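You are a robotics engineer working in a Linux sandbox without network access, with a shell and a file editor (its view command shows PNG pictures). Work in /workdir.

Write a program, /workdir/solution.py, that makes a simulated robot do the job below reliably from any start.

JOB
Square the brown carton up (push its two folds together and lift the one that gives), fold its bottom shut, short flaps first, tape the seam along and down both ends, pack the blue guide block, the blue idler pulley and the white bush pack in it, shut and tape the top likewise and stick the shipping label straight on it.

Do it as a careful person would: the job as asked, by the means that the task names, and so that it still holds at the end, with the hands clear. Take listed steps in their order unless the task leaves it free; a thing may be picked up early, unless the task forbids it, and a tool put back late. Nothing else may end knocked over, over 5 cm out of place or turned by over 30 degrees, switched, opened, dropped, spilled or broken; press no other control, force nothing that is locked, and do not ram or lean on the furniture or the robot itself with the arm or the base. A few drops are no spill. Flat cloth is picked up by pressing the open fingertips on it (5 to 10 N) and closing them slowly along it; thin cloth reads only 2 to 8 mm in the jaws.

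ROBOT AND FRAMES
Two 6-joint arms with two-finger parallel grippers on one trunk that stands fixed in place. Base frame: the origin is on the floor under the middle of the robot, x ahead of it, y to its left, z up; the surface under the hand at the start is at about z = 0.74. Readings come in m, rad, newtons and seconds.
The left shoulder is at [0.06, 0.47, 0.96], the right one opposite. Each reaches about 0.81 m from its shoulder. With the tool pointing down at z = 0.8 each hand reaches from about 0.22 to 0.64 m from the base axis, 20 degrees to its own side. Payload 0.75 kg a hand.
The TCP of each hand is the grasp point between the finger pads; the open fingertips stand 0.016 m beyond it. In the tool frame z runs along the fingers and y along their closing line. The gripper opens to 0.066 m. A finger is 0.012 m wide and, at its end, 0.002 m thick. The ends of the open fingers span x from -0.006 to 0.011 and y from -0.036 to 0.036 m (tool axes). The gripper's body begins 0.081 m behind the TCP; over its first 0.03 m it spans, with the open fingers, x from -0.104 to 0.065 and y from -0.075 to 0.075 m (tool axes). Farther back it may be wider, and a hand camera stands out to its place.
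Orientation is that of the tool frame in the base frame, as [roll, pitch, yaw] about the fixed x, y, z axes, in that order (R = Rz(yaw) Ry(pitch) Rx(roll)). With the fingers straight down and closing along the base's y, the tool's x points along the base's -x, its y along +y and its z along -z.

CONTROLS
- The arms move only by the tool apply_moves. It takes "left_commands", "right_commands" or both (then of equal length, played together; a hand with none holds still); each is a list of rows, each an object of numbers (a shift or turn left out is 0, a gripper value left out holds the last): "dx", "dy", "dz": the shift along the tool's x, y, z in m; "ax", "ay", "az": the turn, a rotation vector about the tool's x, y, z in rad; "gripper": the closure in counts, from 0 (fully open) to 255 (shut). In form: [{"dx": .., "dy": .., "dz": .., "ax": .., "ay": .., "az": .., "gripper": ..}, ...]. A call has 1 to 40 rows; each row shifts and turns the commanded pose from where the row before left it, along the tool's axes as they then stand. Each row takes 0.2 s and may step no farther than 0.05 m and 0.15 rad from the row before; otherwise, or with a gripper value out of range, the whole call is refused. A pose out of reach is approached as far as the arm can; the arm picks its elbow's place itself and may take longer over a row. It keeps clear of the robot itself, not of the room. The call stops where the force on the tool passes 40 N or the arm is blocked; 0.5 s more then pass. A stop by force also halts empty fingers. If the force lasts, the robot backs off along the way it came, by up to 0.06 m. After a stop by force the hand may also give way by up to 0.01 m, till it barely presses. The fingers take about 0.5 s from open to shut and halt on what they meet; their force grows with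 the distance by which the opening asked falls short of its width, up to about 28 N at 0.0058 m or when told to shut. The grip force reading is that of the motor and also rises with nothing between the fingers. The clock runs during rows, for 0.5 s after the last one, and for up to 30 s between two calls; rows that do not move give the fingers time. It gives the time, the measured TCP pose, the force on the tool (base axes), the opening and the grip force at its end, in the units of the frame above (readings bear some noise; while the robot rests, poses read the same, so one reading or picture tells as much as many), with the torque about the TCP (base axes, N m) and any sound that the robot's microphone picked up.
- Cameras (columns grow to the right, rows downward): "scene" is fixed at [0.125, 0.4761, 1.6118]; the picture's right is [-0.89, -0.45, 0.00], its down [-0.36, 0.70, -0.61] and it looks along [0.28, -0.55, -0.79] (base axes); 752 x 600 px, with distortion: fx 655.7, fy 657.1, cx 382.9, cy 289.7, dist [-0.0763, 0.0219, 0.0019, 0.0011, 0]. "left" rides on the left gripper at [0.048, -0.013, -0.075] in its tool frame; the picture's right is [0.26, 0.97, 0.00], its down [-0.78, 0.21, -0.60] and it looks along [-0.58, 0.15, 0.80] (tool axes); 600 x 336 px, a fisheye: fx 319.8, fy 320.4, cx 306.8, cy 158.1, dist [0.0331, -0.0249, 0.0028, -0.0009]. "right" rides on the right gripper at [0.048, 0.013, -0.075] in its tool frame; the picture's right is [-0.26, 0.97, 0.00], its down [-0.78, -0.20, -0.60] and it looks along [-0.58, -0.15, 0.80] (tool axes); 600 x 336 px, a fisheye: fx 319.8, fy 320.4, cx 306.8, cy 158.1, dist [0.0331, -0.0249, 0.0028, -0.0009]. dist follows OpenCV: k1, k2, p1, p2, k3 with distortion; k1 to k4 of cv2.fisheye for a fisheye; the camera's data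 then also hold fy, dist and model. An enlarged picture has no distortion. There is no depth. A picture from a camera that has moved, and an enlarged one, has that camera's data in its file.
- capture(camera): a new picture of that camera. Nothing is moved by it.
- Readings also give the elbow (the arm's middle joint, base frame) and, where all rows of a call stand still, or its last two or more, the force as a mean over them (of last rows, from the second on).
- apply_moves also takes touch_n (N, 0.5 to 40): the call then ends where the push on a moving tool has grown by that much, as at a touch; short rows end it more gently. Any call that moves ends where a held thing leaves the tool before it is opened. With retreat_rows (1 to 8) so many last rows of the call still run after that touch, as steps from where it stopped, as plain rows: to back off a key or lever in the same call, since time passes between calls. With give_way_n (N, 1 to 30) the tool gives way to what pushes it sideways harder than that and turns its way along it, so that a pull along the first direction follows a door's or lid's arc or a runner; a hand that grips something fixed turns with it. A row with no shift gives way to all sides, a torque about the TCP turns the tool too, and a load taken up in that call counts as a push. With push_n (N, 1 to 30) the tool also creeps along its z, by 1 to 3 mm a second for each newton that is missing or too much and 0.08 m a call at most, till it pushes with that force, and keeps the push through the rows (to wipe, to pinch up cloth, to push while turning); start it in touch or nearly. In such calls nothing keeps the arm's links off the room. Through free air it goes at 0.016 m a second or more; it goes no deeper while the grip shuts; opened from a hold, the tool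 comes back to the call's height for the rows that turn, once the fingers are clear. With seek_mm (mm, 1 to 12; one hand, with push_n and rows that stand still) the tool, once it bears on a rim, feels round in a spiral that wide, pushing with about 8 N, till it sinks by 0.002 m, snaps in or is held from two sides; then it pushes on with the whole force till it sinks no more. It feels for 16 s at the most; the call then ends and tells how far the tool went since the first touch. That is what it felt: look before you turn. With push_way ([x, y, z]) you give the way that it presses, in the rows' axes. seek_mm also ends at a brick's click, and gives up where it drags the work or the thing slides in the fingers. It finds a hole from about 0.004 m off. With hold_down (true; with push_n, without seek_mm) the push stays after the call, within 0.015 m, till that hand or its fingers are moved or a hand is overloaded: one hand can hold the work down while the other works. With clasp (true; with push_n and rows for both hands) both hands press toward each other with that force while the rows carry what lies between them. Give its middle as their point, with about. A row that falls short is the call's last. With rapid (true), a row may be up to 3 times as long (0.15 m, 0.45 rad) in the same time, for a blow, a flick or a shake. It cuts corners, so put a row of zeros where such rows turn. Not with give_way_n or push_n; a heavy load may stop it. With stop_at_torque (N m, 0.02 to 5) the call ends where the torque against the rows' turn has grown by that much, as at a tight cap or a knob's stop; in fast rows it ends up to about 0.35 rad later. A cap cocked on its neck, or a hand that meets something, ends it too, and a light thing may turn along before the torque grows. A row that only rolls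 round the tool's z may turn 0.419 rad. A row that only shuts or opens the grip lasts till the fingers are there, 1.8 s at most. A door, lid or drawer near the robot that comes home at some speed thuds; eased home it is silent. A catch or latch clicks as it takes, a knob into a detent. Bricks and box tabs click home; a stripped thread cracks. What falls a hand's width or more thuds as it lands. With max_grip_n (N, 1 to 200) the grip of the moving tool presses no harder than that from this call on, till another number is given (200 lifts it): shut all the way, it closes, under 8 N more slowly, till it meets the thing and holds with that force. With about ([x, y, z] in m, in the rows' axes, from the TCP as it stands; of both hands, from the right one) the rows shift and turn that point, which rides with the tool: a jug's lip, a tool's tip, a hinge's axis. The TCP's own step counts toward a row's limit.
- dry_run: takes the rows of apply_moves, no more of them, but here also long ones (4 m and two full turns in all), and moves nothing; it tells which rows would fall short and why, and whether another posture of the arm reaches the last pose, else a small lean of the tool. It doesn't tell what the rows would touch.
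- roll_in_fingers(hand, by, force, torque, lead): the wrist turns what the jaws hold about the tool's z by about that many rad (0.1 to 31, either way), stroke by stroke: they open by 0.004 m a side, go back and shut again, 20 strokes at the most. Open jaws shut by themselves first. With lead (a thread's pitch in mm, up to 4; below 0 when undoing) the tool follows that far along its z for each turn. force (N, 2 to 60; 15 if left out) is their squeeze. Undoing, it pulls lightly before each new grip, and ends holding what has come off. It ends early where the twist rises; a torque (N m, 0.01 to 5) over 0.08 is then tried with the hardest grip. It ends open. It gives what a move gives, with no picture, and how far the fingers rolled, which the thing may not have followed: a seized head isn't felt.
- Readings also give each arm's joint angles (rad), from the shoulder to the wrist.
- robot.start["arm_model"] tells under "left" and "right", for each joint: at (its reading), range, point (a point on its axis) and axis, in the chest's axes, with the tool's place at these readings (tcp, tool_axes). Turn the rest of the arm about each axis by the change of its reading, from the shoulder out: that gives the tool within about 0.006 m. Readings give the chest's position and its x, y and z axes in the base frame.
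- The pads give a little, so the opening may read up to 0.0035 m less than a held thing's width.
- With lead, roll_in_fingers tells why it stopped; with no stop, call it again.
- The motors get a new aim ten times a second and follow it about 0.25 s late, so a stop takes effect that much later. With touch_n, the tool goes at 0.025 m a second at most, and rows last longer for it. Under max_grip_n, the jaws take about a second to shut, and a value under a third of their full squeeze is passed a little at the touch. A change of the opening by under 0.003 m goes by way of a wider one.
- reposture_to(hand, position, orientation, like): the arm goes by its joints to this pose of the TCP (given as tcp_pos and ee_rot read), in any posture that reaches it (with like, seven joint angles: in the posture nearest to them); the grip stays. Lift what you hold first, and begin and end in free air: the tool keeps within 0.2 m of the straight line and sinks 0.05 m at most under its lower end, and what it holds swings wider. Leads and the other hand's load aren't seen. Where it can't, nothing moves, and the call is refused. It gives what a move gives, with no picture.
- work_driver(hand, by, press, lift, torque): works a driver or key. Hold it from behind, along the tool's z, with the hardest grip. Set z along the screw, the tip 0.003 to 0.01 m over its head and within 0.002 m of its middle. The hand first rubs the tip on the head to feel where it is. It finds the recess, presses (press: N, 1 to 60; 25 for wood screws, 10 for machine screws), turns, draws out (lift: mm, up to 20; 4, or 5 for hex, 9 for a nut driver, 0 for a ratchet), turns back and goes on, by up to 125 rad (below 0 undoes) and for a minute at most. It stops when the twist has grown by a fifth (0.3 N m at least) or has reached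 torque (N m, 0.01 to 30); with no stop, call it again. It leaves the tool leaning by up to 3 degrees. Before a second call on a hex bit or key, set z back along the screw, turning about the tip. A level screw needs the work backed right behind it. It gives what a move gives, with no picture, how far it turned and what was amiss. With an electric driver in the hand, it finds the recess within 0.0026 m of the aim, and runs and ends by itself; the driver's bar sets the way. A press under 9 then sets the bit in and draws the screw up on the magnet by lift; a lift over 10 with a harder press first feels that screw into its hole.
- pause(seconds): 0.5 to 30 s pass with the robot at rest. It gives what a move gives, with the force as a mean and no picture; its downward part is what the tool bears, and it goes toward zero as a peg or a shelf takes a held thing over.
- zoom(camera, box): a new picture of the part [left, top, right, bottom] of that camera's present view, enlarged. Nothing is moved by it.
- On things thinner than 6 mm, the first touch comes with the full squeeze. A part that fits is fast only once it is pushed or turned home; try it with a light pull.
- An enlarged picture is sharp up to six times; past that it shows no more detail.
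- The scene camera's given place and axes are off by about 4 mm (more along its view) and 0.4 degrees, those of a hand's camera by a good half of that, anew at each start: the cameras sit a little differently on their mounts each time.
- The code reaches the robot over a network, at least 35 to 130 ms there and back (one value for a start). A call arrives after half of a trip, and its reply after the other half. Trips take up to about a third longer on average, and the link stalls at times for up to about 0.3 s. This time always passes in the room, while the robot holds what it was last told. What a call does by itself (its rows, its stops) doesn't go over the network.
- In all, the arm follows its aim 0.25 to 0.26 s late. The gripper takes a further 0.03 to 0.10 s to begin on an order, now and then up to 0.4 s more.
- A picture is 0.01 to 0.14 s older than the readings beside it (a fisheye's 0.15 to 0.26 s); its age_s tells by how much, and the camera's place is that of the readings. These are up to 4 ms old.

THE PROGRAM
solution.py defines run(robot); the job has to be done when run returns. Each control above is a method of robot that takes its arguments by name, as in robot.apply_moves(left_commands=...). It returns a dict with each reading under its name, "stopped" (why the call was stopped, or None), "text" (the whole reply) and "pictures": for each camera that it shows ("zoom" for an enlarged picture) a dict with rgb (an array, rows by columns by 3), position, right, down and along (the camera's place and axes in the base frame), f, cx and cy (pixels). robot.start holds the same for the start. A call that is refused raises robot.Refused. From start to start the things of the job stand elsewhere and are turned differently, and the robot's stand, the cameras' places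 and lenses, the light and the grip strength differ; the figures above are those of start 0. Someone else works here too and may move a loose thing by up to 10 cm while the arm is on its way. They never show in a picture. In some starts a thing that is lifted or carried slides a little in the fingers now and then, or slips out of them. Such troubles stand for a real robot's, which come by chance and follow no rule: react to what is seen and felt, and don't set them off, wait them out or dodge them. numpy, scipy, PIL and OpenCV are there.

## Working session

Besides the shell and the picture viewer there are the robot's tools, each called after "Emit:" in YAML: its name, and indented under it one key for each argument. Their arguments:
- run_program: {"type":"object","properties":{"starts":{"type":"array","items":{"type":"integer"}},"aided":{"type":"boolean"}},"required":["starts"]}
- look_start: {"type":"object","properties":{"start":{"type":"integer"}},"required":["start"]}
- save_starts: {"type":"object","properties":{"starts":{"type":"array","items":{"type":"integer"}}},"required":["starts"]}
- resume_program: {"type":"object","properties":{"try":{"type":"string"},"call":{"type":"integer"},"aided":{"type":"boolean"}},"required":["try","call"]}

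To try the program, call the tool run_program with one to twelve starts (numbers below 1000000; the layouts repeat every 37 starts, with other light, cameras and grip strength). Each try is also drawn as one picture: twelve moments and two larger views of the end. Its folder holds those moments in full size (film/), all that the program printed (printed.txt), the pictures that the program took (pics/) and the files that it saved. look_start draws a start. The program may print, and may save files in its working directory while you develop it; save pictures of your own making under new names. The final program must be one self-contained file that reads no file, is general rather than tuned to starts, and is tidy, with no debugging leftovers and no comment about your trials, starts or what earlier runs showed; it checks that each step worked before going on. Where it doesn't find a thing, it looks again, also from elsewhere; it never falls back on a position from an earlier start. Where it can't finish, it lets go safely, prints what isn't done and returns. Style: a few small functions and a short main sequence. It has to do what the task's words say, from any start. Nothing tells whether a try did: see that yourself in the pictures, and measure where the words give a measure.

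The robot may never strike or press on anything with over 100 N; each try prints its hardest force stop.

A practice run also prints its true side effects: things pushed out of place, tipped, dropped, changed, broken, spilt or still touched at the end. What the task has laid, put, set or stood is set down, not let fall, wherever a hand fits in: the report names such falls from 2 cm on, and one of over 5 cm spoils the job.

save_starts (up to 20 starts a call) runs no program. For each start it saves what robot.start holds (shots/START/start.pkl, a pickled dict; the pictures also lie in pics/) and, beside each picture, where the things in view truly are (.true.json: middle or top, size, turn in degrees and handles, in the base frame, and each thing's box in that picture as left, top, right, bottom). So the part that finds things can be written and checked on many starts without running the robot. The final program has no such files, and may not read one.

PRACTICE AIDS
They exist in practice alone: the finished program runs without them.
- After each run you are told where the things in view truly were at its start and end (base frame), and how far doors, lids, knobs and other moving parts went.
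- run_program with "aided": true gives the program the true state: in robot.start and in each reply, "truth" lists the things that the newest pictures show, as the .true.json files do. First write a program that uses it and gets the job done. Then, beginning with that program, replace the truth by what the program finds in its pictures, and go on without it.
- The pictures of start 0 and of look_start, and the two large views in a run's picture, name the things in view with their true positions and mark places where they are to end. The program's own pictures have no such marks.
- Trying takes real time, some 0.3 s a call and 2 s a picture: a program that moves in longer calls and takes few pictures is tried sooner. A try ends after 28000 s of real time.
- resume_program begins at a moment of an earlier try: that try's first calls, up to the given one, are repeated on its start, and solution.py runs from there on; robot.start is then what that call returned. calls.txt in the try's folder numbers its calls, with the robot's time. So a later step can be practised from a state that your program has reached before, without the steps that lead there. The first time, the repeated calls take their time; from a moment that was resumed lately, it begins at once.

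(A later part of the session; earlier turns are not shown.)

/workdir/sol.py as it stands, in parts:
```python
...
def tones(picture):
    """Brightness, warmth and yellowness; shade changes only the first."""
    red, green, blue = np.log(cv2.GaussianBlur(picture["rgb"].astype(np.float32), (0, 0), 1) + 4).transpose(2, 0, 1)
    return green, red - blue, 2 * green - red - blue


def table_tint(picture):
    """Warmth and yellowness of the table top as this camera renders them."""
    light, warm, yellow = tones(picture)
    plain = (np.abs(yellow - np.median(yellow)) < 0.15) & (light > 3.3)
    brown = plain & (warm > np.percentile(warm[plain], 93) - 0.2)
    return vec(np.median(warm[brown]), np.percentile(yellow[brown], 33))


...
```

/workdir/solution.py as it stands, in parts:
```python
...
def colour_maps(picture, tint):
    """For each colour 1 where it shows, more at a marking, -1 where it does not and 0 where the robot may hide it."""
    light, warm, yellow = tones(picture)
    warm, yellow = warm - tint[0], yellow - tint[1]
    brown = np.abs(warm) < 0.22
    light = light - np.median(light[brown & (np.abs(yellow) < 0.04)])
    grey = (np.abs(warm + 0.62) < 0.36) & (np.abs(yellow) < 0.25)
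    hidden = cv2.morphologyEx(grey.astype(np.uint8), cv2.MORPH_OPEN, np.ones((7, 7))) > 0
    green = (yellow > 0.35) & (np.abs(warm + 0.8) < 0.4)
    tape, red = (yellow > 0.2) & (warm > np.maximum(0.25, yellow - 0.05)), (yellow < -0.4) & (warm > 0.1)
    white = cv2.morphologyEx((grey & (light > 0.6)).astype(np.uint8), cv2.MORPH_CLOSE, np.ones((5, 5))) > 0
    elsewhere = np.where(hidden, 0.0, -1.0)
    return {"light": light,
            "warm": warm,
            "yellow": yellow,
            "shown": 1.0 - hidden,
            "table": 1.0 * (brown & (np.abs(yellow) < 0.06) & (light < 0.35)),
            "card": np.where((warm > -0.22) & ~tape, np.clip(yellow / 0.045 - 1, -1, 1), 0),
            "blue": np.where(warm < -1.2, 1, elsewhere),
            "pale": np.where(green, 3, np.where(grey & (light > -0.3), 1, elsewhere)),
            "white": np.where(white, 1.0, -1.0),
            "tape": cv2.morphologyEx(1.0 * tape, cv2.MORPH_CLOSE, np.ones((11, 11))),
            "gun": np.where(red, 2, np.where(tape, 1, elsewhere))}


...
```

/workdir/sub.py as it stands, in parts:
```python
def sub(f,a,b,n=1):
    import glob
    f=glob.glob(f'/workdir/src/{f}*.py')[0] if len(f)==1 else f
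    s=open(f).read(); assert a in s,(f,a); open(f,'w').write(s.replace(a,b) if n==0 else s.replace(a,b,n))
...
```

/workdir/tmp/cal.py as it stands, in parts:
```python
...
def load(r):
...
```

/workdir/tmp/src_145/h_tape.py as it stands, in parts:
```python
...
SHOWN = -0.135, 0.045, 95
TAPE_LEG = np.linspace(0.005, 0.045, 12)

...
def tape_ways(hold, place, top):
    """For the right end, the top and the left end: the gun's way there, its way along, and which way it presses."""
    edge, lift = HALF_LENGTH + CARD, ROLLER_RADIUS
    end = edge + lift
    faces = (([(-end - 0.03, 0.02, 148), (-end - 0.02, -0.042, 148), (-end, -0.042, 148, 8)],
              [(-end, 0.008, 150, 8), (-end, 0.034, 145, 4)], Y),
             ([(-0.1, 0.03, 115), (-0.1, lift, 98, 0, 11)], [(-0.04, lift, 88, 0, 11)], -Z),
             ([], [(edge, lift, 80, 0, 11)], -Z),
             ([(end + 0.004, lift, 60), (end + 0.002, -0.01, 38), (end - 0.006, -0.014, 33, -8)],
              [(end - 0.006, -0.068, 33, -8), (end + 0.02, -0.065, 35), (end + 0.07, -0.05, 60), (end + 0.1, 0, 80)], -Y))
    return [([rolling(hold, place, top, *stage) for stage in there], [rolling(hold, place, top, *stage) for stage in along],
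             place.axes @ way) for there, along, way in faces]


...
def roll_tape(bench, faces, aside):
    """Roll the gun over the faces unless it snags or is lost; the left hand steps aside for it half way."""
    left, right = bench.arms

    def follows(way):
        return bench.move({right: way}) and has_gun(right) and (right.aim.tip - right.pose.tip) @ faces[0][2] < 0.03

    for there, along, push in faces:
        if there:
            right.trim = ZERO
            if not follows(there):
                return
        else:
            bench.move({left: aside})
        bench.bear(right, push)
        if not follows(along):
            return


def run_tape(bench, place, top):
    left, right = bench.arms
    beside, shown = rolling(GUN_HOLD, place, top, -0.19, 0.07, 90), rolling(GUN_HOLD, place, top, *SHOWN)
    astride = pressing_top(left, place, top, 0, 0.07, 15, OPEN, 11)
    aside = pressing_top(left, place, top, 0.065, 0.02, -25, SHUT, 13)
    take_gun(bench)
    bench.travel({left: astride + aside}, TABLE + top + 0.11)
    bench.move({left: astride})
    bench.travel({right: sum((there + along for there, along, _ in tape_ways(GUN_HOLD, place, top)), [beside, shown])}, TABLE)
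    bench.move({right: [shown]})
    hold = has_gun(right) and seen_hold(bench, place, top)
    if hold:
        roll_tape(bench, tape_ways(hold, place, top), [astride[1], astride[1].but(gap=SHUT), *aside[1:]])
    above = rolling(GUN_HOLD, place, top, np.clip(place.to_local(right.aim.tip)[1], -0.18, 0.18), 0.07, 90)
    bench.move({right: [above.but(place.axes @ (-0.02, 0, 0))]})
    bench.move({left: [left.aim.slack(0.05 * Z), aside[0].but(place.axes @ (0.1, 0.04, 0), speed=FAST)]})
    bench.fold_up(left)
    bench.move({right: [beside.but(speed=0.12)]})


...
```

View /workdir/tmp/a.png

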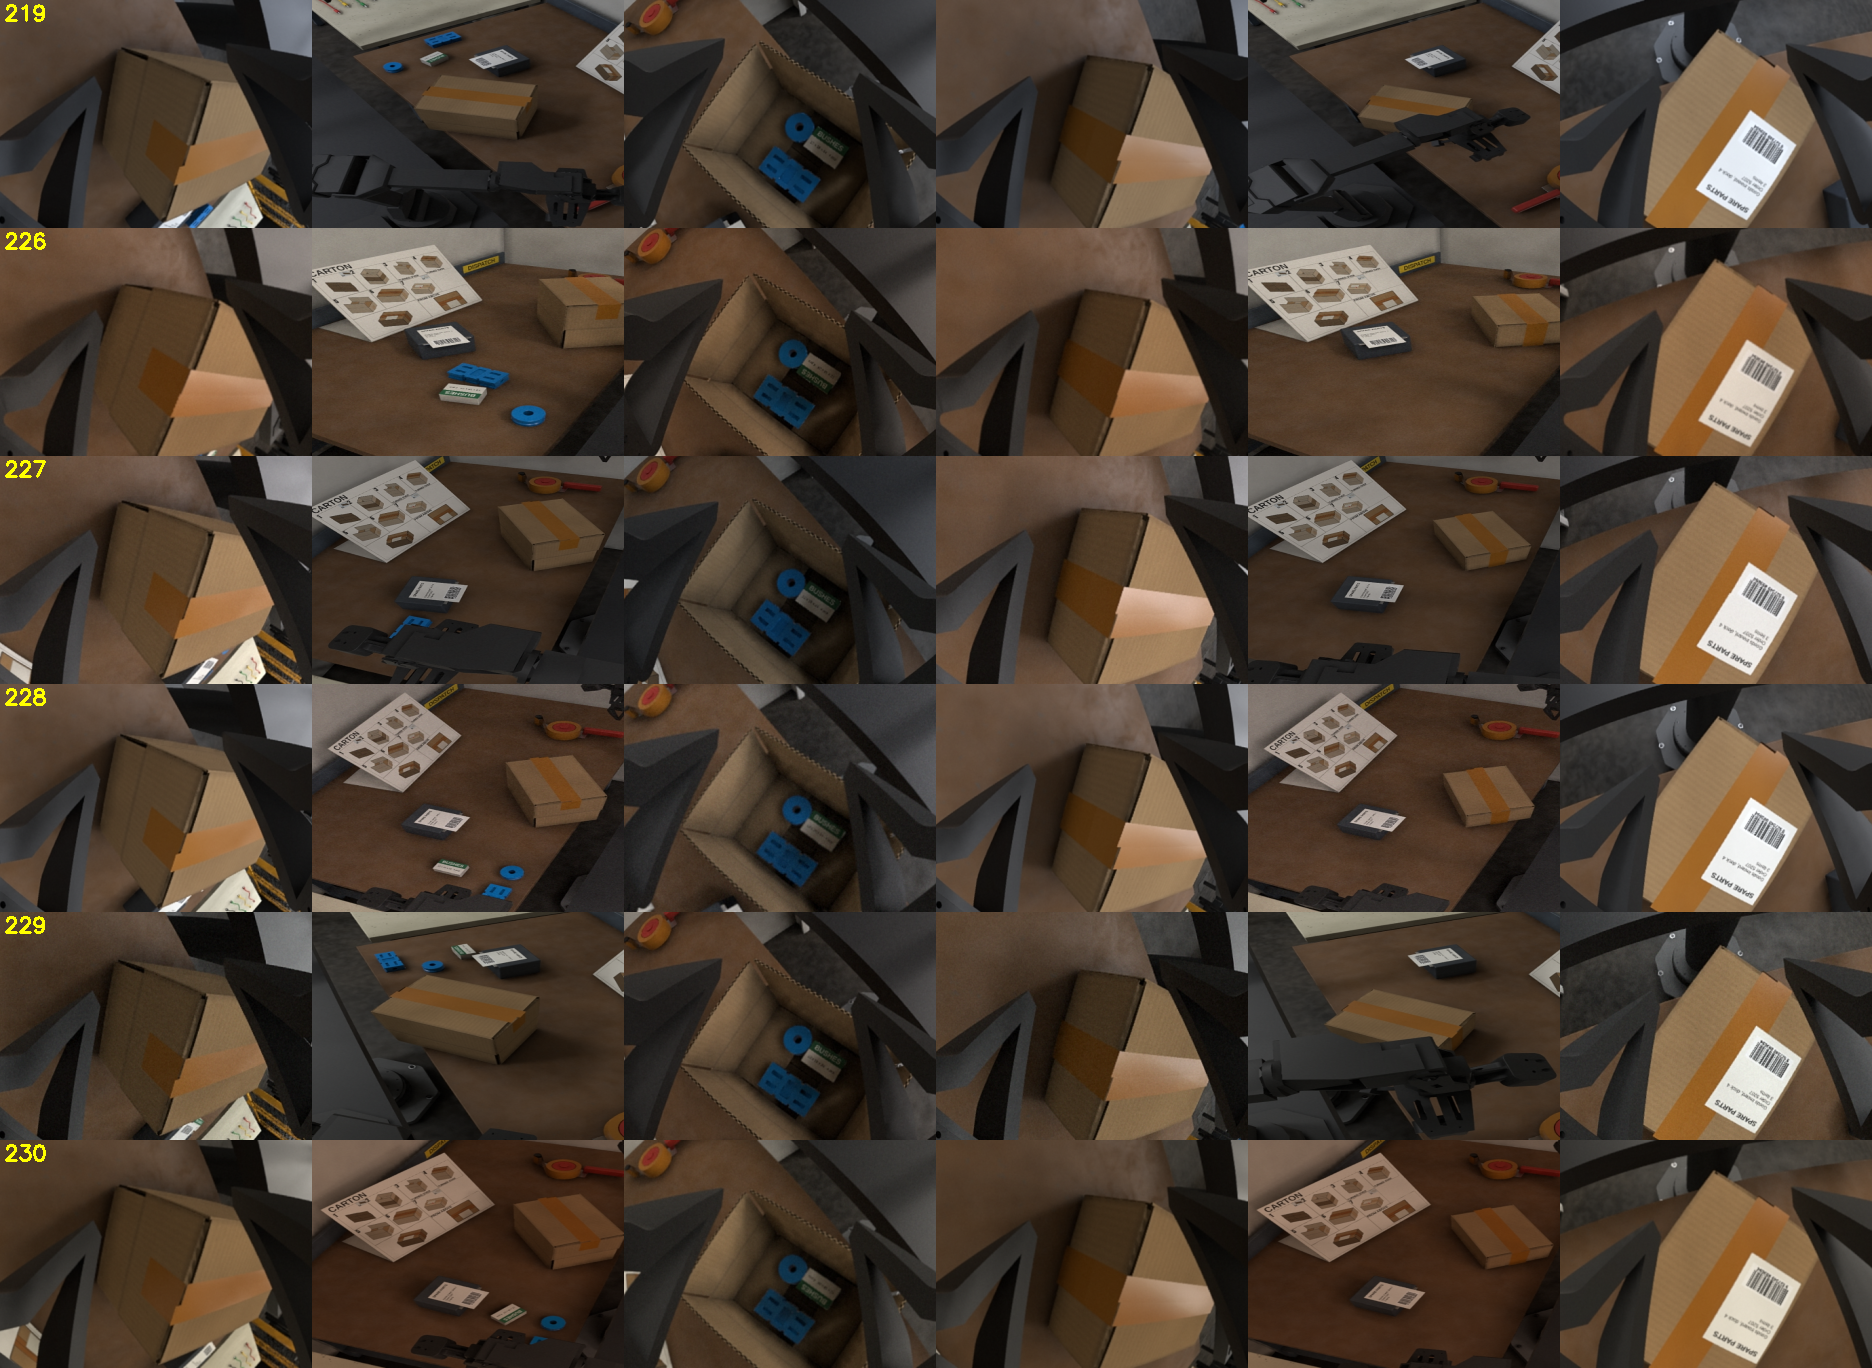

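View /workdir/tmp/b.png

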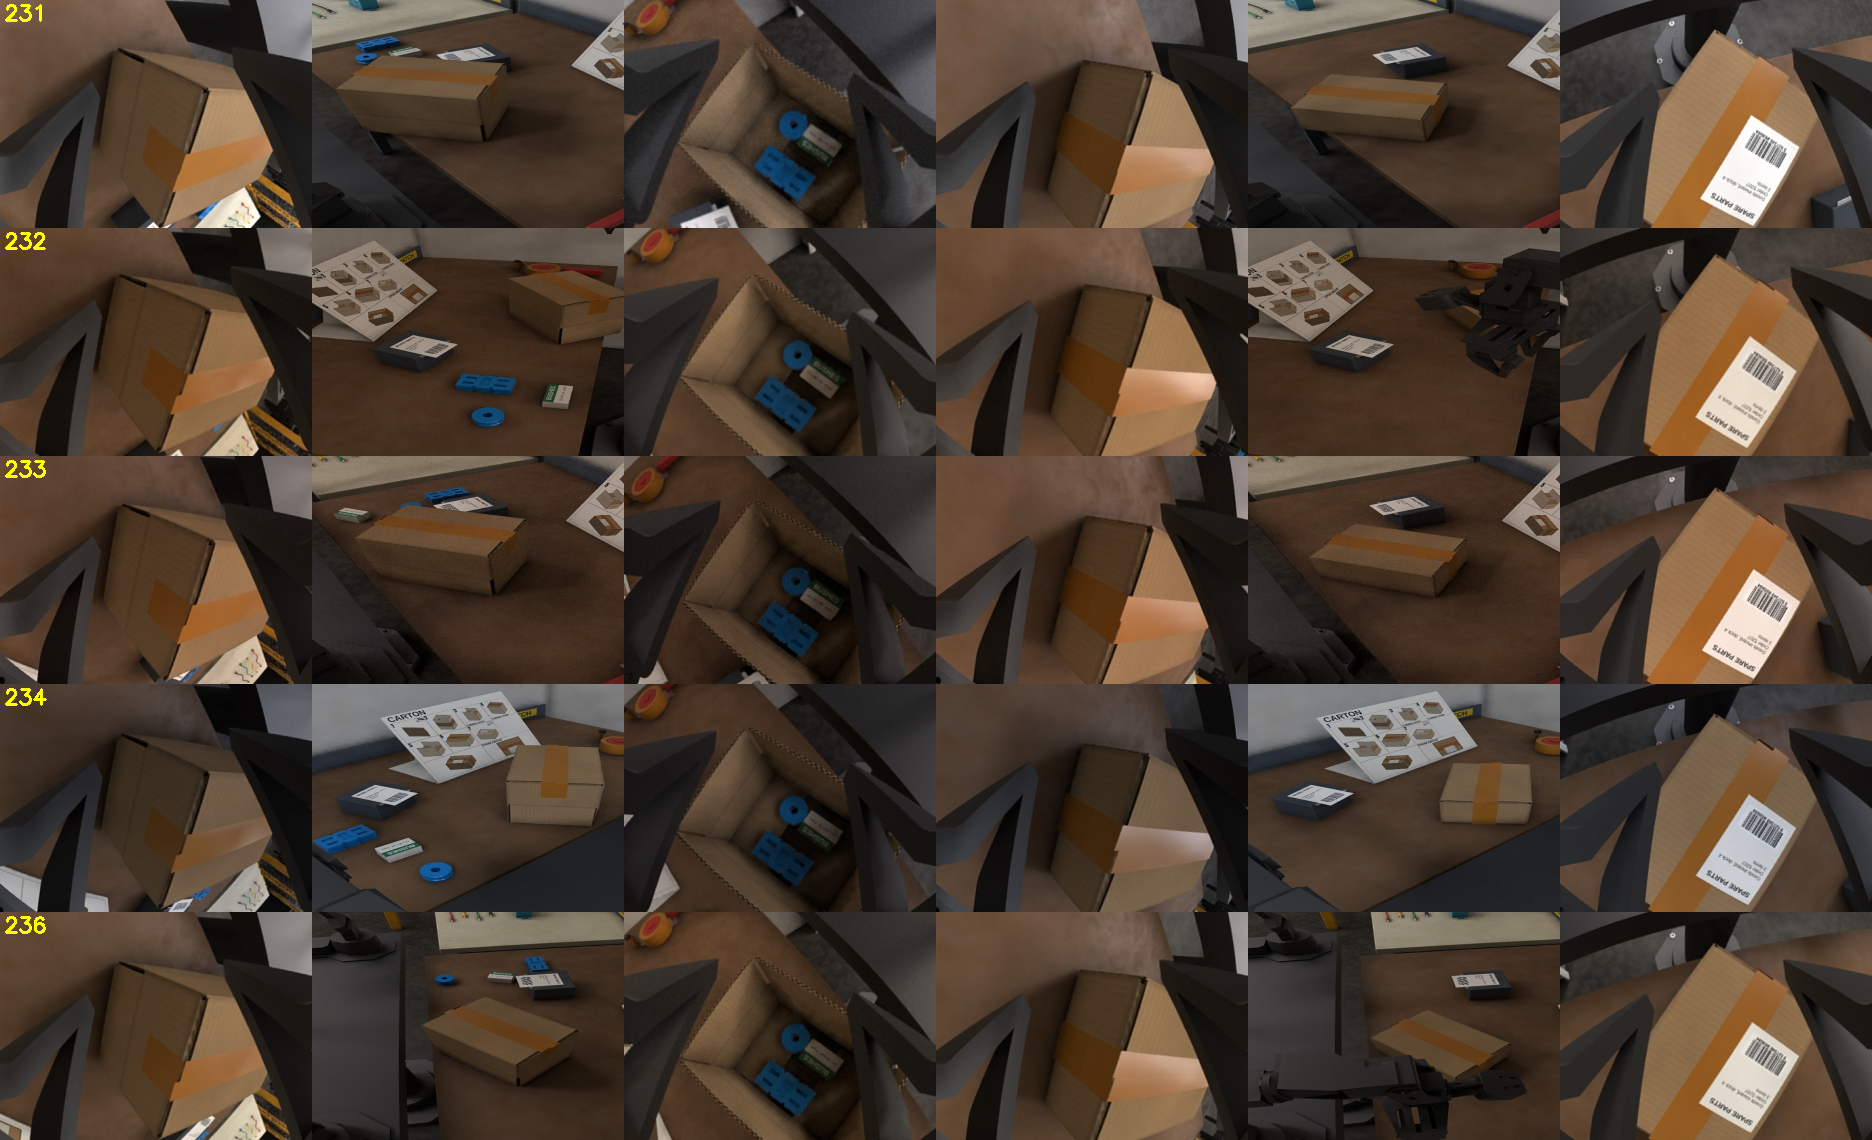

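View /workdir/tmp/c.png

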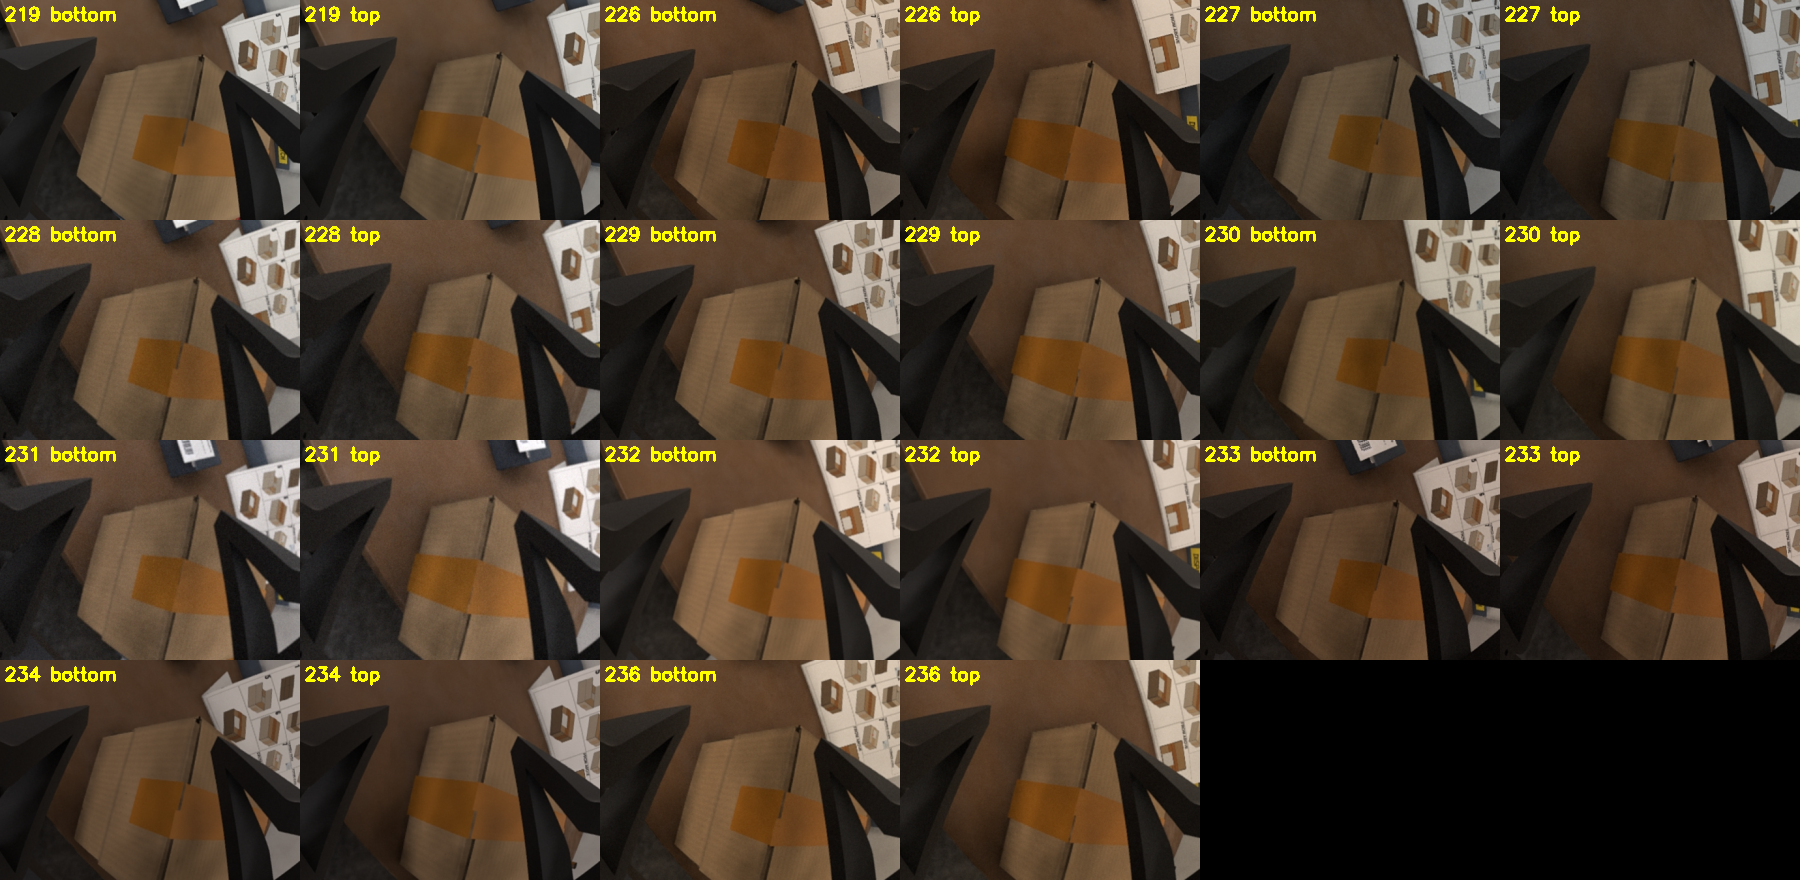

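View /workdir/tmp/d.png

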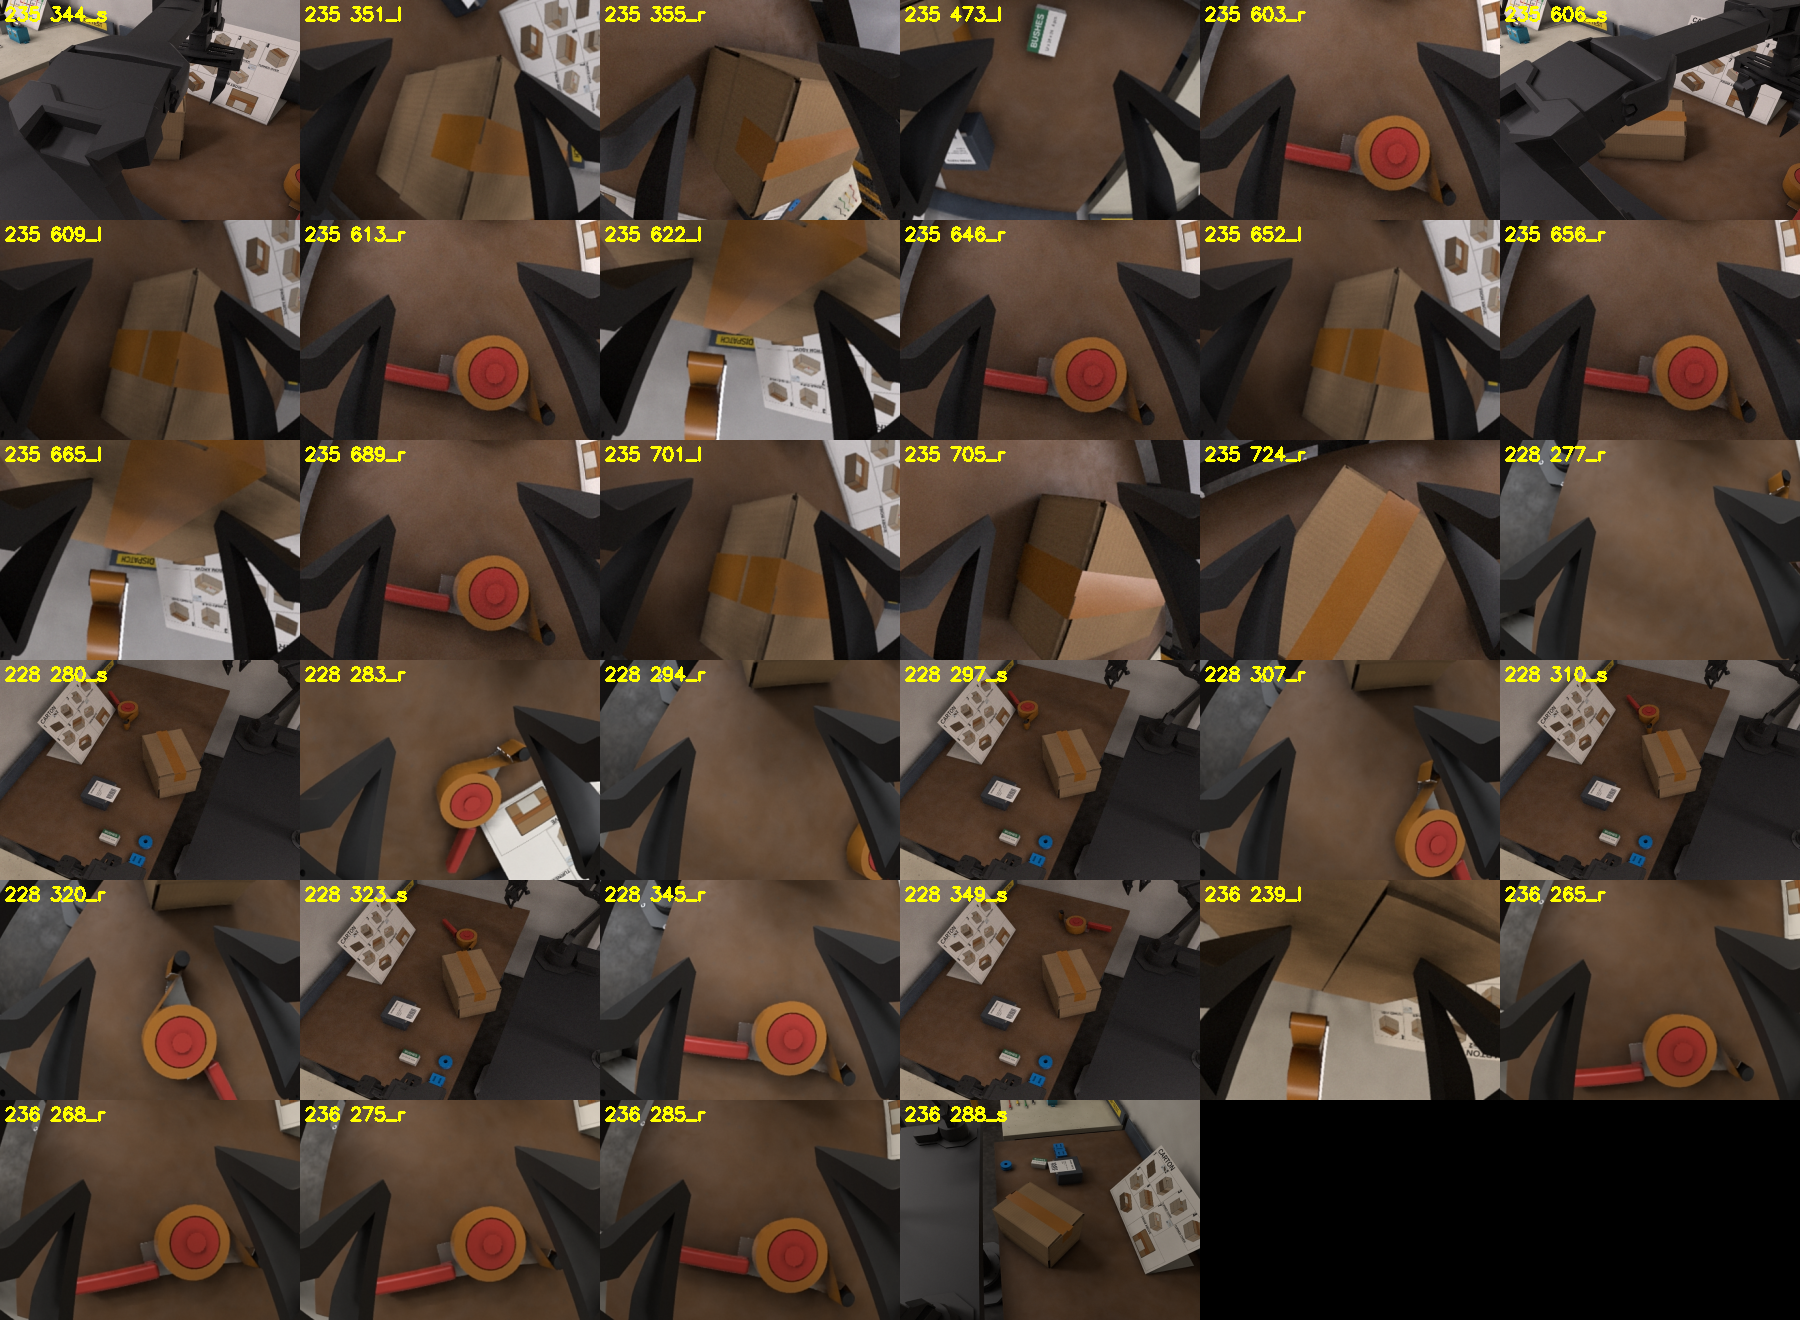

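```bash
cd /workdir && cat > tmp/tab.py <<'E'
import sys,glob,json
sys.path.insert(0,'/workdir')
from sol import *
import warnings
def pic(f): return dict(json.load(open(f[:-3]+'json')),rgb=cv2.imread(f)[:,:,::-1])
d='/workdir/runs/145_start230/pics/'
t=table_tint(pic(d+'000_scene.png')); print('tint',t)
for f in sorted(glob.glob(d+'*.png'))[:22]:
    l,w,y=tones(pic(f)); print(f[-13:-4],int(((abs(w-t[0])<.22)&(abs(y-t[1])<.04)).sum()),end='; ')
print()
d='/workdir/runs/145_start235/pics/'
print([f[len(d):len(d)+5] for f in sorted(glob.glob(d+'*.png'))[-58:]])
ims=[cv2.resize(cv2.imread(f)[50:320,170:440],None,fx=2,fy=2,interpolation=cv2.INTER_CUBIC) for f in (d+'351_left.png',d+'609_left.png',d+'701_left.png')]
fs=sorted(glob.glob(d+'*.png')); k=''.join(f.split('_')[-1][0] for f in fs); i=k.rfind('llsrslsrsrsrs')
ims2=[cv2.resize(cv2.imread(f)[:,132:468],(540,540),interpolation=cv2.INTER_CUBIC) for f in (fs[i+5],fs[-4])]
ims2.append(cv2.resize(cv2.imread('/workdir/runs/145_start226/pics/008_scene.png')[30:330,50:350],(540,540),interpolation=cv2.INTER_CUBIC))
cv2.imwrite('/workdir/tmp/a.png',np.vstack([np.hstack(ims),np.hstack(ims2)]))
E
python3 tmp/tab.py; ls -t runs/*/log.txt | head -3; for f in $(grep -l "===== 15" $(ls -t runs/*/log.txt | head -40) | head -3); do echo $f; sed -n '/===== 14/,/===== 15/p' $f | grep ROLLER | tail -6 | cut -c1-230; done; ls tmp/*leaf* */*leaf* 2>/dev/null | head
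```

```text
tint [ 0.93768597 -0.00859698]
/000_left 9; 000_right 216; 000_scene 128940; 003_scene 121685; 005_scene 120501; 007_scene 119682; /011_left 16; /015_left 9; /018_left 9; /022_left 27; /026_left 50; /029_left 41; 036_right 329; 040_right 9; 044_right 410; 047_right 0; 051_right 0; 055_right 0; 059_scene 121599; 061_scene 121743; 065_scene 136130; /068_left 0; 
['426_s', '429_l', '433_s', '436_l', '440_l', '453_s', '456_l', '459_s', '462_l', '466_s', '469_l', '473_l', '485_s', '488_r', '491_s', '494_l', '503_s', '506_r', '509_s', '512_r', '521_s', '524_r', '527_s', '530_r', '543_s', '546_r', '549_s', '561_s', '564_r', '567_s', '570_r', '579_l', '603_r', '606_s', '609_l', '613_r', '622_l', '646_r', '649_s', '652_l', '656_r', '665_l', '689_r', '692_s', '694_s', '697_r', '701_l', '705_r', '709_s', '712_l', '716_l', '719_s', '721_s', '724_r', '754_r', '757_r', '760_r', '769_r']
runs/143_start200/log.txt
runs/143_start204/log.txt
runs/140_start181/log.txt
runs/143_start200/log.txt
[582] 1408s bear<roll_tape | l 431,-109,852 e 1,-0,1 f 0,0,21 o0 | r 257,52,944 e 2,-2,-9 f -4,8,-4 o23 ROLLER -5,135,-31 sl37 hand32 F 2,9,-4 t88 || C 383,-169,792 y37 up90 p-0 w89 bt90 fb90 ft90 lt91 rt90
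[583] 1413s follows<roll_tape | l 431,-109,851 e 1,-0,1 f -0,0,21 o0 | r 269,35,1012 e -1,-0,-7 f -0,5,-4 o22 ROLLER -3,239,-8 sl82 hand79 F 3,4,-4 t88 || C 383,-169,792 y37 up90 p-0 w89 bt90 fb90 ft90 lt91 rt90
[584] 1415s run_tape<tape_seam | l 431,-109,851 e 1,-0,1 f -0,1,21 o0 | r 303,-49,1085 e 1,-0,-2 f 1,4,-4 o22 ROLLER -38,184,71 sl92 hand90 F 4,2,-4 t85 || C 383,-169,792 y37 up90 p-0 w89 bt90 fb90 ft90 lt91 rt90
[585] 1417s run_tape<tape_seam | l 489,-13,932 e 5,2,-9 f 5,-5,-1 o0 | r 303,-51,1085 e 1,-2,-3 f 1,4,-4 o22 ROLLER -39,183,70 sl92 hand90 F 3,2,-4 t85 || C 383,-169,792 y37 up90 p-0 w89 bt90 fb90 ft90 lt91 rt90
[586] 1422s fold_up<run_tape | l 331,470,1049 e 1,-0,-1 f 4,1,1 o66 | r 303,-52,1085 e 0,-3,-2 f 1,4,-4 o22 ROLLER -38,181,69 sl92 hand90 F 4,2,-4 t85 || C 383,-169,792 y37 up90 p-0 w89 bt90 fb90 ft90 lt91 rt90
[587] 1426s run_tape<tape_seam | r 549,-330,1087 e 1,-4,-1 f -4,0,-6 o22 ROLLER -15,-187,73 sl93 hand90 F -3,3,-6 t85 || C 383,-169,792 y37 up90 p-0 w89 bt90 fb90 ft90 lt91 rt90
runs/143_start204/log.txt
[514] 1175s bear<roll_tape | l 431,-107,854 e 3,1,3 f -1,0,21 o0 | r 253,50,941 e 1,-1,-8 f -5,7,-4 o23 ROLLER -3,137,-33 sl39 hand32 F 0,8,-4 t88 || C 385,-165,792 y37 up90 p-0 w88 bt90 ft90 lt91 rb89 rt94
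[515] 1180s follows<roll_tape | l 431,-107,854 e 3,1,3 f -1,1,22 o0 | r 262,36,1005 e -2,1,-9 f 0,6,-4 o23 ROLLER 3,254,-11 sl85 hand79 F 4,5,-4 t90 || C 385,-165,792 y37 up90 p-0 w88 bt90 ft90 lt91 rb89 rt94
[516] 1182s run_tape<tape_seam | l 430,-107,854 e 3,0,4 f 0,0,22 o0 | r 302,-41,1082 e -1,2,-5 f 3,6,-2 o23 ROLLER -6,197,71 sl95 hand90 F 5,3,-2 t93 || C 385,-165,792 y37 up90 p-0 w88 bt90 ft90 lt91 rb89 rt94
[517] 1184s run_tape<tape_seam | l 487,-14,930 e 2,2,-11 f 4,-3,-1 o0 | r 301,-42,1083 e -2,1,-5 f 2,5,-2 o23 ROLLER -6,194,69 sl94 hand90 F 5,3,-2 t93 || C 385,-165,792 y37 up90 p-0 w88 bt90 ft90 lt91 rb89 rt94
[518] 1189s fold_up<run_tape | l 331,473,1053 e 1,3,3 f 4,0,1 o66 | r 301,-42,1082 e -2,1,-5 f 1,4,-4 o23 ROLLER -6,195,70 sl94 hand90 F 3,3,-4 t93 || C 385,-165,792 y37 up90 p-0 w88 bt90 ft90 lt91 rb89 rt94
[519] 1193s run_tape<tape_seam | r 537,-332,1084 e 1,-2,-3 f -5,-0,-6 o23 ROLLER 5,-179,71 sl93 hand90 F -4,2,-6 t93 || C 385,-165,792 y37 up90 p-0 w88 bt90 ft90 lt91 rb89 rt94
runs/140_start181/log.txt
```

View /workdir/tmp/a.png

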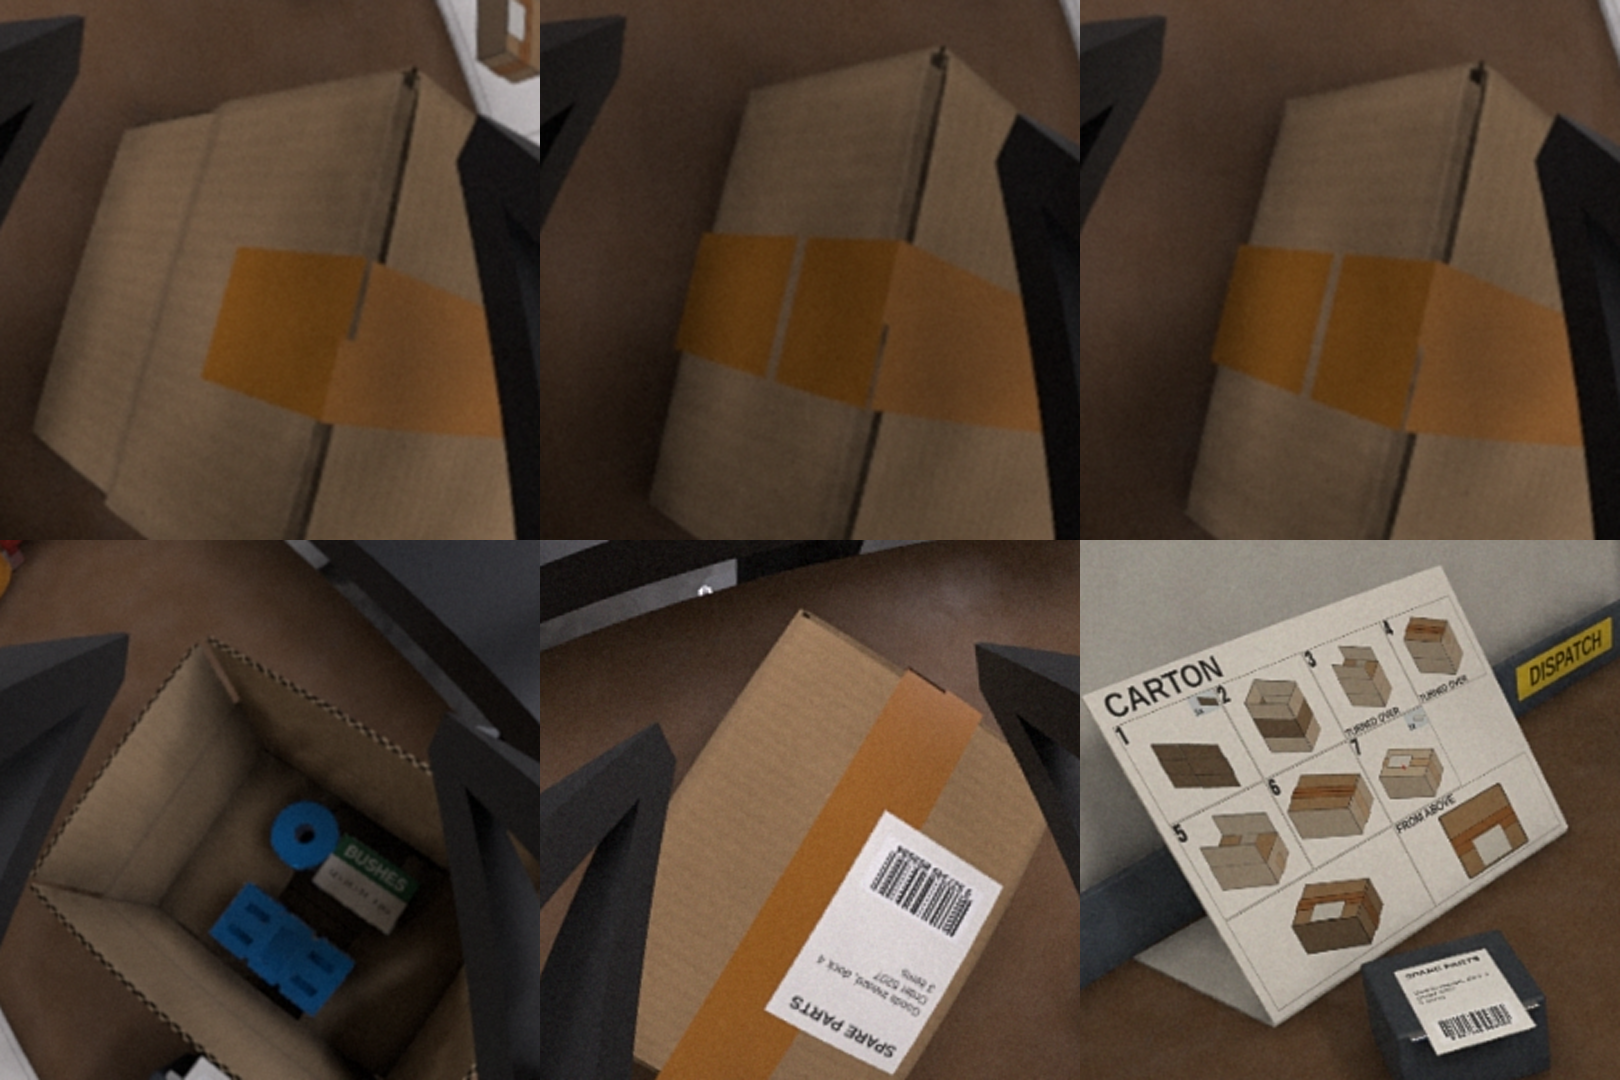

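```bash
cd /workdir && python3 - <<'E'
from sub import *
sub('b','''    brown = np.abs(warm) < 0.22
    light = light - np.median(light[brown & (np.abs(yellow) < 0.04)])
''','''    brown, off_table = np.abs(warm) < 0.22, np.maximum(np.abs(warm) / 0.22, np.abs(yellow) / 0.04)
    light = light - np.median(light[off_table <= max(1, off_table.min())])
''')
E
cp src/h_tape.py tmp/h_tape_keep.py && python3 - <<'E'
import sys; sys.path.insert(0,'/workdir')
from sub import *
sub('h','''[(end - 0.006, -0.068, 33, -8), (end + 0.02, -0.065, 35),''','''[(end - 0.006, -0.068 - EXP[0], 33 + EXP[2], -8 - EXP[1]), (end + 0.02, -0.065 - EXP[0], 35),''')
sub('h','''TAPE_LEG =''','''EXP = [0, 0, 0]
TAPE_LEG =''')
sub('h','''        run_tape(bench, place, top)
''','''        EXP[:] = {0.046: (0, 0, 0), 0.043: (0.012, 0, 0)}.get(leg, (0, 5, 0))
        run_tape(bench, place, top)
''')
sub('h','''        if not follows(along):
            return''','''        if len(along) > 3:
            follows(along[:1])
            along = along[1:]
        if not follows(along):
            return''')
E
python3 build.py stop=15 && cp tmp/h_tape_keep.py src/h_tape.py && cat solution.py; ls runs/144_start223/pics/*.png | xargs -n1 basename | sed 's/.*_\(.\).*/\1/' | tr -d '\n'
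```

```text
import sys; sys.path.insert(0,'/workdir')
import hook
hook.OPT={'stop': '15'}
run=hook.run
lrssssllllllrrrrrrssslssssrslsssslsssrrrssssslssrssssssrlrslrsslsslslsslslsslslsslssrssssssrlrslrslsrrrr
```

Emit:
run_program:
  starts: [223,235]
  aided: true

```text
start 223: the program ran to its end; ended at 1164 s after 472 calls; force stops 0; side effects: none; picture: runs/146_start223/film.png
truly, at the start (base frame, m): brown carton middle [0.45, -0.155, 0.742], turned -90.0 degrees; blue guide block middle [0.378, 0.03, 0.754], turned -68.0 degrees; brown carton inside top [0.406, -0.155, 0.828], turned -90.0 degrees; blue idler pulley middle [0.316, 0.17, 0.753], turned -32.0 degrees; white bush pack middle [0.354, 0.281, 0.755], turned -55.0 degrees; shipping label middle [0.543, 0.147, 0.815], turned -96.0 degrees; brown carton front bottom flap middle [0.356, -0.156, 0.742], turned to 0.0 degrees (shut 90.0, open 0.0); brown carton left bottom flap middle [0.36, -0.12, 0.749], turned to 0.0 degrees (shut 90.0, open 0.0); brown carton left wall middle [0.45, -0.12, 0.749], turned to 2.0 degrees (shut 90.0, open 0.0); brown carton back bottom flap middle [0.357, -0.325, 0.752], turned to 0.0 degrees (shut 90.0, open 0.0); brown carton back wall middle [0.451, -0.325, 0.752], turned to 178.0 degrees (shut 90.0, open 0.0); brown carton left top flap middle [0.54, -0.119, 0.749], turned to 0.0 degrees (shut 90.0, open 0.0); brown carton front top flap middle [0.544, -0.155, 0.742], turned to 0.0 degrees (shut 90.0, open 0.0); brown carton back top flap middle [0.545, -0.324, 0.752], turned to 0.0 degrees (shut 90.0, open 0.0); red tape gun middle [0.495, -0.507, 0.769], turned 3.0 degrees; label feeder middle [0.569, 0.145, 0.777], turned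 -96.0 degrees
truly, at the end (base frame, m): brown carton middle [0.465, -0.108, 0.792], turned -52.0 degrees; shipping label middle [0.543, 0.147, 0.815], turned -96.0 degrees; brown carton right top flap middle [0.445, -0.226, 0.839], turned to 90.3 degrees (shut 90.0, open 0.0); brown carton back top flap middle [0.364, -0.191, 0.843], turned to 90.1 degrees (shut 90.0, open 0.0); brown carton back wall middle [0.33, -0.217, 0.792], turned to 91.3 degrees (shut 90.0, open 0.0); brown carton right wall middle [0.472, -0.259, 0.792], turned to 88.7 degrees (shut 90.0, open 0.0); red tape gun middle [0.489, -0.63, 0.769], turned 3.0 degrees; brown carton front top flap middle [0.431, -0.135, 0.843], turned to 90.3 degrees (shut 90.0, open 0.0); brown carton left top flap middle [0.35, -0.1, 0.838], turned to 91.2 degrees (shut 90.0, open 0.0)
truly, parts that move: brown carton front bottom flap turns from 90 (shut) to 0 (open) degrees: 0 at the start, 0 to 90.3 on the way, 90 at the end; brown carton left bottom flap turns from 90 (shut) to 0 (open) degrees: 0 at the start, 0 to 150.3 on the way, 89.7 at the end; brown carton left wall turns from 90 (shut) to 0 (open) degrees: 2 at the start, 2 to 135 on the way, 88.7 at the end; brown carton back bottom flap turns from 90 (shut) to 0 (open) degrees: 0 at the start, 0 to 90.4 on the way, 90 at the end; brown carton back wall turns from 90 (shut) to 0 (open) degrees: 178 at the start, 45 to 178 on the way, 91.3 at the end; brown carton left top flap turns from 90 (shut) to 0 (open) degrees: 0 at the start, 0 to 149.6 on the way, 91.2 at the end; brown carton front top flap turns from 90 (shut) to 0 (open) degrees: 0 at the start, -0.7 to 90.3 on the way, 90.3 at the end; brown carton back top flap turns from 90 (shut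) to 0 (open) degrees: 0 at the start, -0.9 to 90.3 on the way, 90.1 at the end
DONE 1164s call 472 C 398,-163,792 y38 up90 p0 w89 bt90 ft90 lt91 rt90

start 235: the program ran to its end; ended at 1388 s after 589 calls; force stops 0; side effects: none; picture: runs/146_start235/film.png
truly, at the start (base frame, m): brown carton middle [0.354, -0.172, 0.742], turned 7.0 degrees; blue guide block middle [0.335, 0.077, 0.754], turned 50.0 degrees; brown carton inside top [0.359, -0.217, 0.828], turned 7.0 degrees; blue idler pulley middle [0.42, 0.301, 0.753], turned 165.0 degrees; white bush pack middle [0.368, 0.185, 0.755], turned 169.0 degrees; shipping label middle [0.546, 0.1, 0.815], turned -70.0 degrees; brown carton left wall middle [0.319, -0.176, 0.749], turned to 2.0 degrees (shut 90.0, open 0.0); brown carton left bottom flap middle [0.33, -0.266, 0.749], turned to 0.0 degrees (shut 90.0, open 0.0); brown carton front bottom flap middle [0.365, -0.265, 0.742], turned to 0.0 degrees (shut 90.0, open 0.0); brown carton left top flap middle [0.309, -0.087, 0.749], turned to 0.0 degrees (shut 90.0, open 0.0); brown carton front top flap middle [0.343, -0.079, 0.742], turned to 0.0 degrees (shut 90.0, open 0.0); brown carton back wall middle [0.523, -0.152, 0.752], turned to 178.0 degrees (shut 90.0, open 0.0); brown carton back bottom flap middle [0.534, -0.245, 0.752], turned to 0.0 degrees (shut 90.0, open 0.0); brown carton back top flap middle [0.512, -0.059, 0.752], turned to 0.0 degrees (shut 90.0, open 0.0); red tape gun middle [0.413, -0.453, 0.769], turned 17.0 degrees; label feeder middle [0.571, 0.109, 0.777], turned -70.0 degrees
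truly, at the end (base frame, m): brown carton middle [0.465, -0.103, 0.792], turned -53.0 degrees; shipping label middle [0.546, 0.1, 0.815], turned -70.0 degrees; brown carton right top flap middle [0.445, -0.221, 0.836], turned to 94.8 degrees (shut 90.0, open 0.0); brown carton back top flap middle [0.365, -0.186, 0.843], turned to 90.2 degrees (shut 90.0, open 0.0); brown carton right wall middle [0.472, -0.255, 0.792], turned to 88.0 degrees (shut 90.0, open 0.0); brown carton back wall middle [0.331, -0.212, 0.792], turned to 92.0 degrees (shut 90.0, open 0.0); red tape gun middle [0.484, -0.621, 0.769], turned -1.0 degrees; brown carton front top flap middle [0.431, -0.129, 0.843], turned to 90.3 degrees (shut 90.0, open 0.0); brown carton back bottom flap middle [0.365, -0.186, 0.742], turned to 90.0 degrees (shut 90.0, open 0.0); brown carton left top flap middle [0.352, -0.094, 0.838], turned to 92.0 degrees (shut 90.0, open 0.0)
truly, parts that move: brown carton left wall turns from 90 (shut) to 0 (open) degrees: 2 at the start, 2 to 135 on the way, 88 at the end; brown carton left bottom flap turns from 90 (shut) to 0 (open) degrees: 0 at the start, 0 to 150.5 on the way, 89.7 at the end; brown carton front bottom flap turns from 90 (shut) to 0 (open) degrees: 0 at the start, 0 to 90.3 on the way, 90 at the end; brown carton left top flap turns from 90 (shut) to 0 (open) degrees: 0 at the start, 0 to 150.7 on the way, 92 at the end; brown carton front top flap turns from 90 (shut) to 0 (open) degrees: 0 at the start, -0.3 to 90.4 on the way, 90.3 at the end; brown carton back wall turns from 90 (shut) to 0 (open) degrees: 178 at the start, 45 to 178 on the way, 92 at the end; brown carton back bottom flap turns from 90 (shut) to 0 (open) degrees: 0 at the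 start, 0 to 90.5 on the way, 90 at the end; brown carton back top flap turns from 90 (shut) to 0 (open) degrees: 0 at the start, 0 to 90.4 on the way, 90.2 at the end
DONE 1388s call 589 C 398,-158,792 y37 up90 p0 w88 bb90 bt90 ft90 lt92 rt94
```

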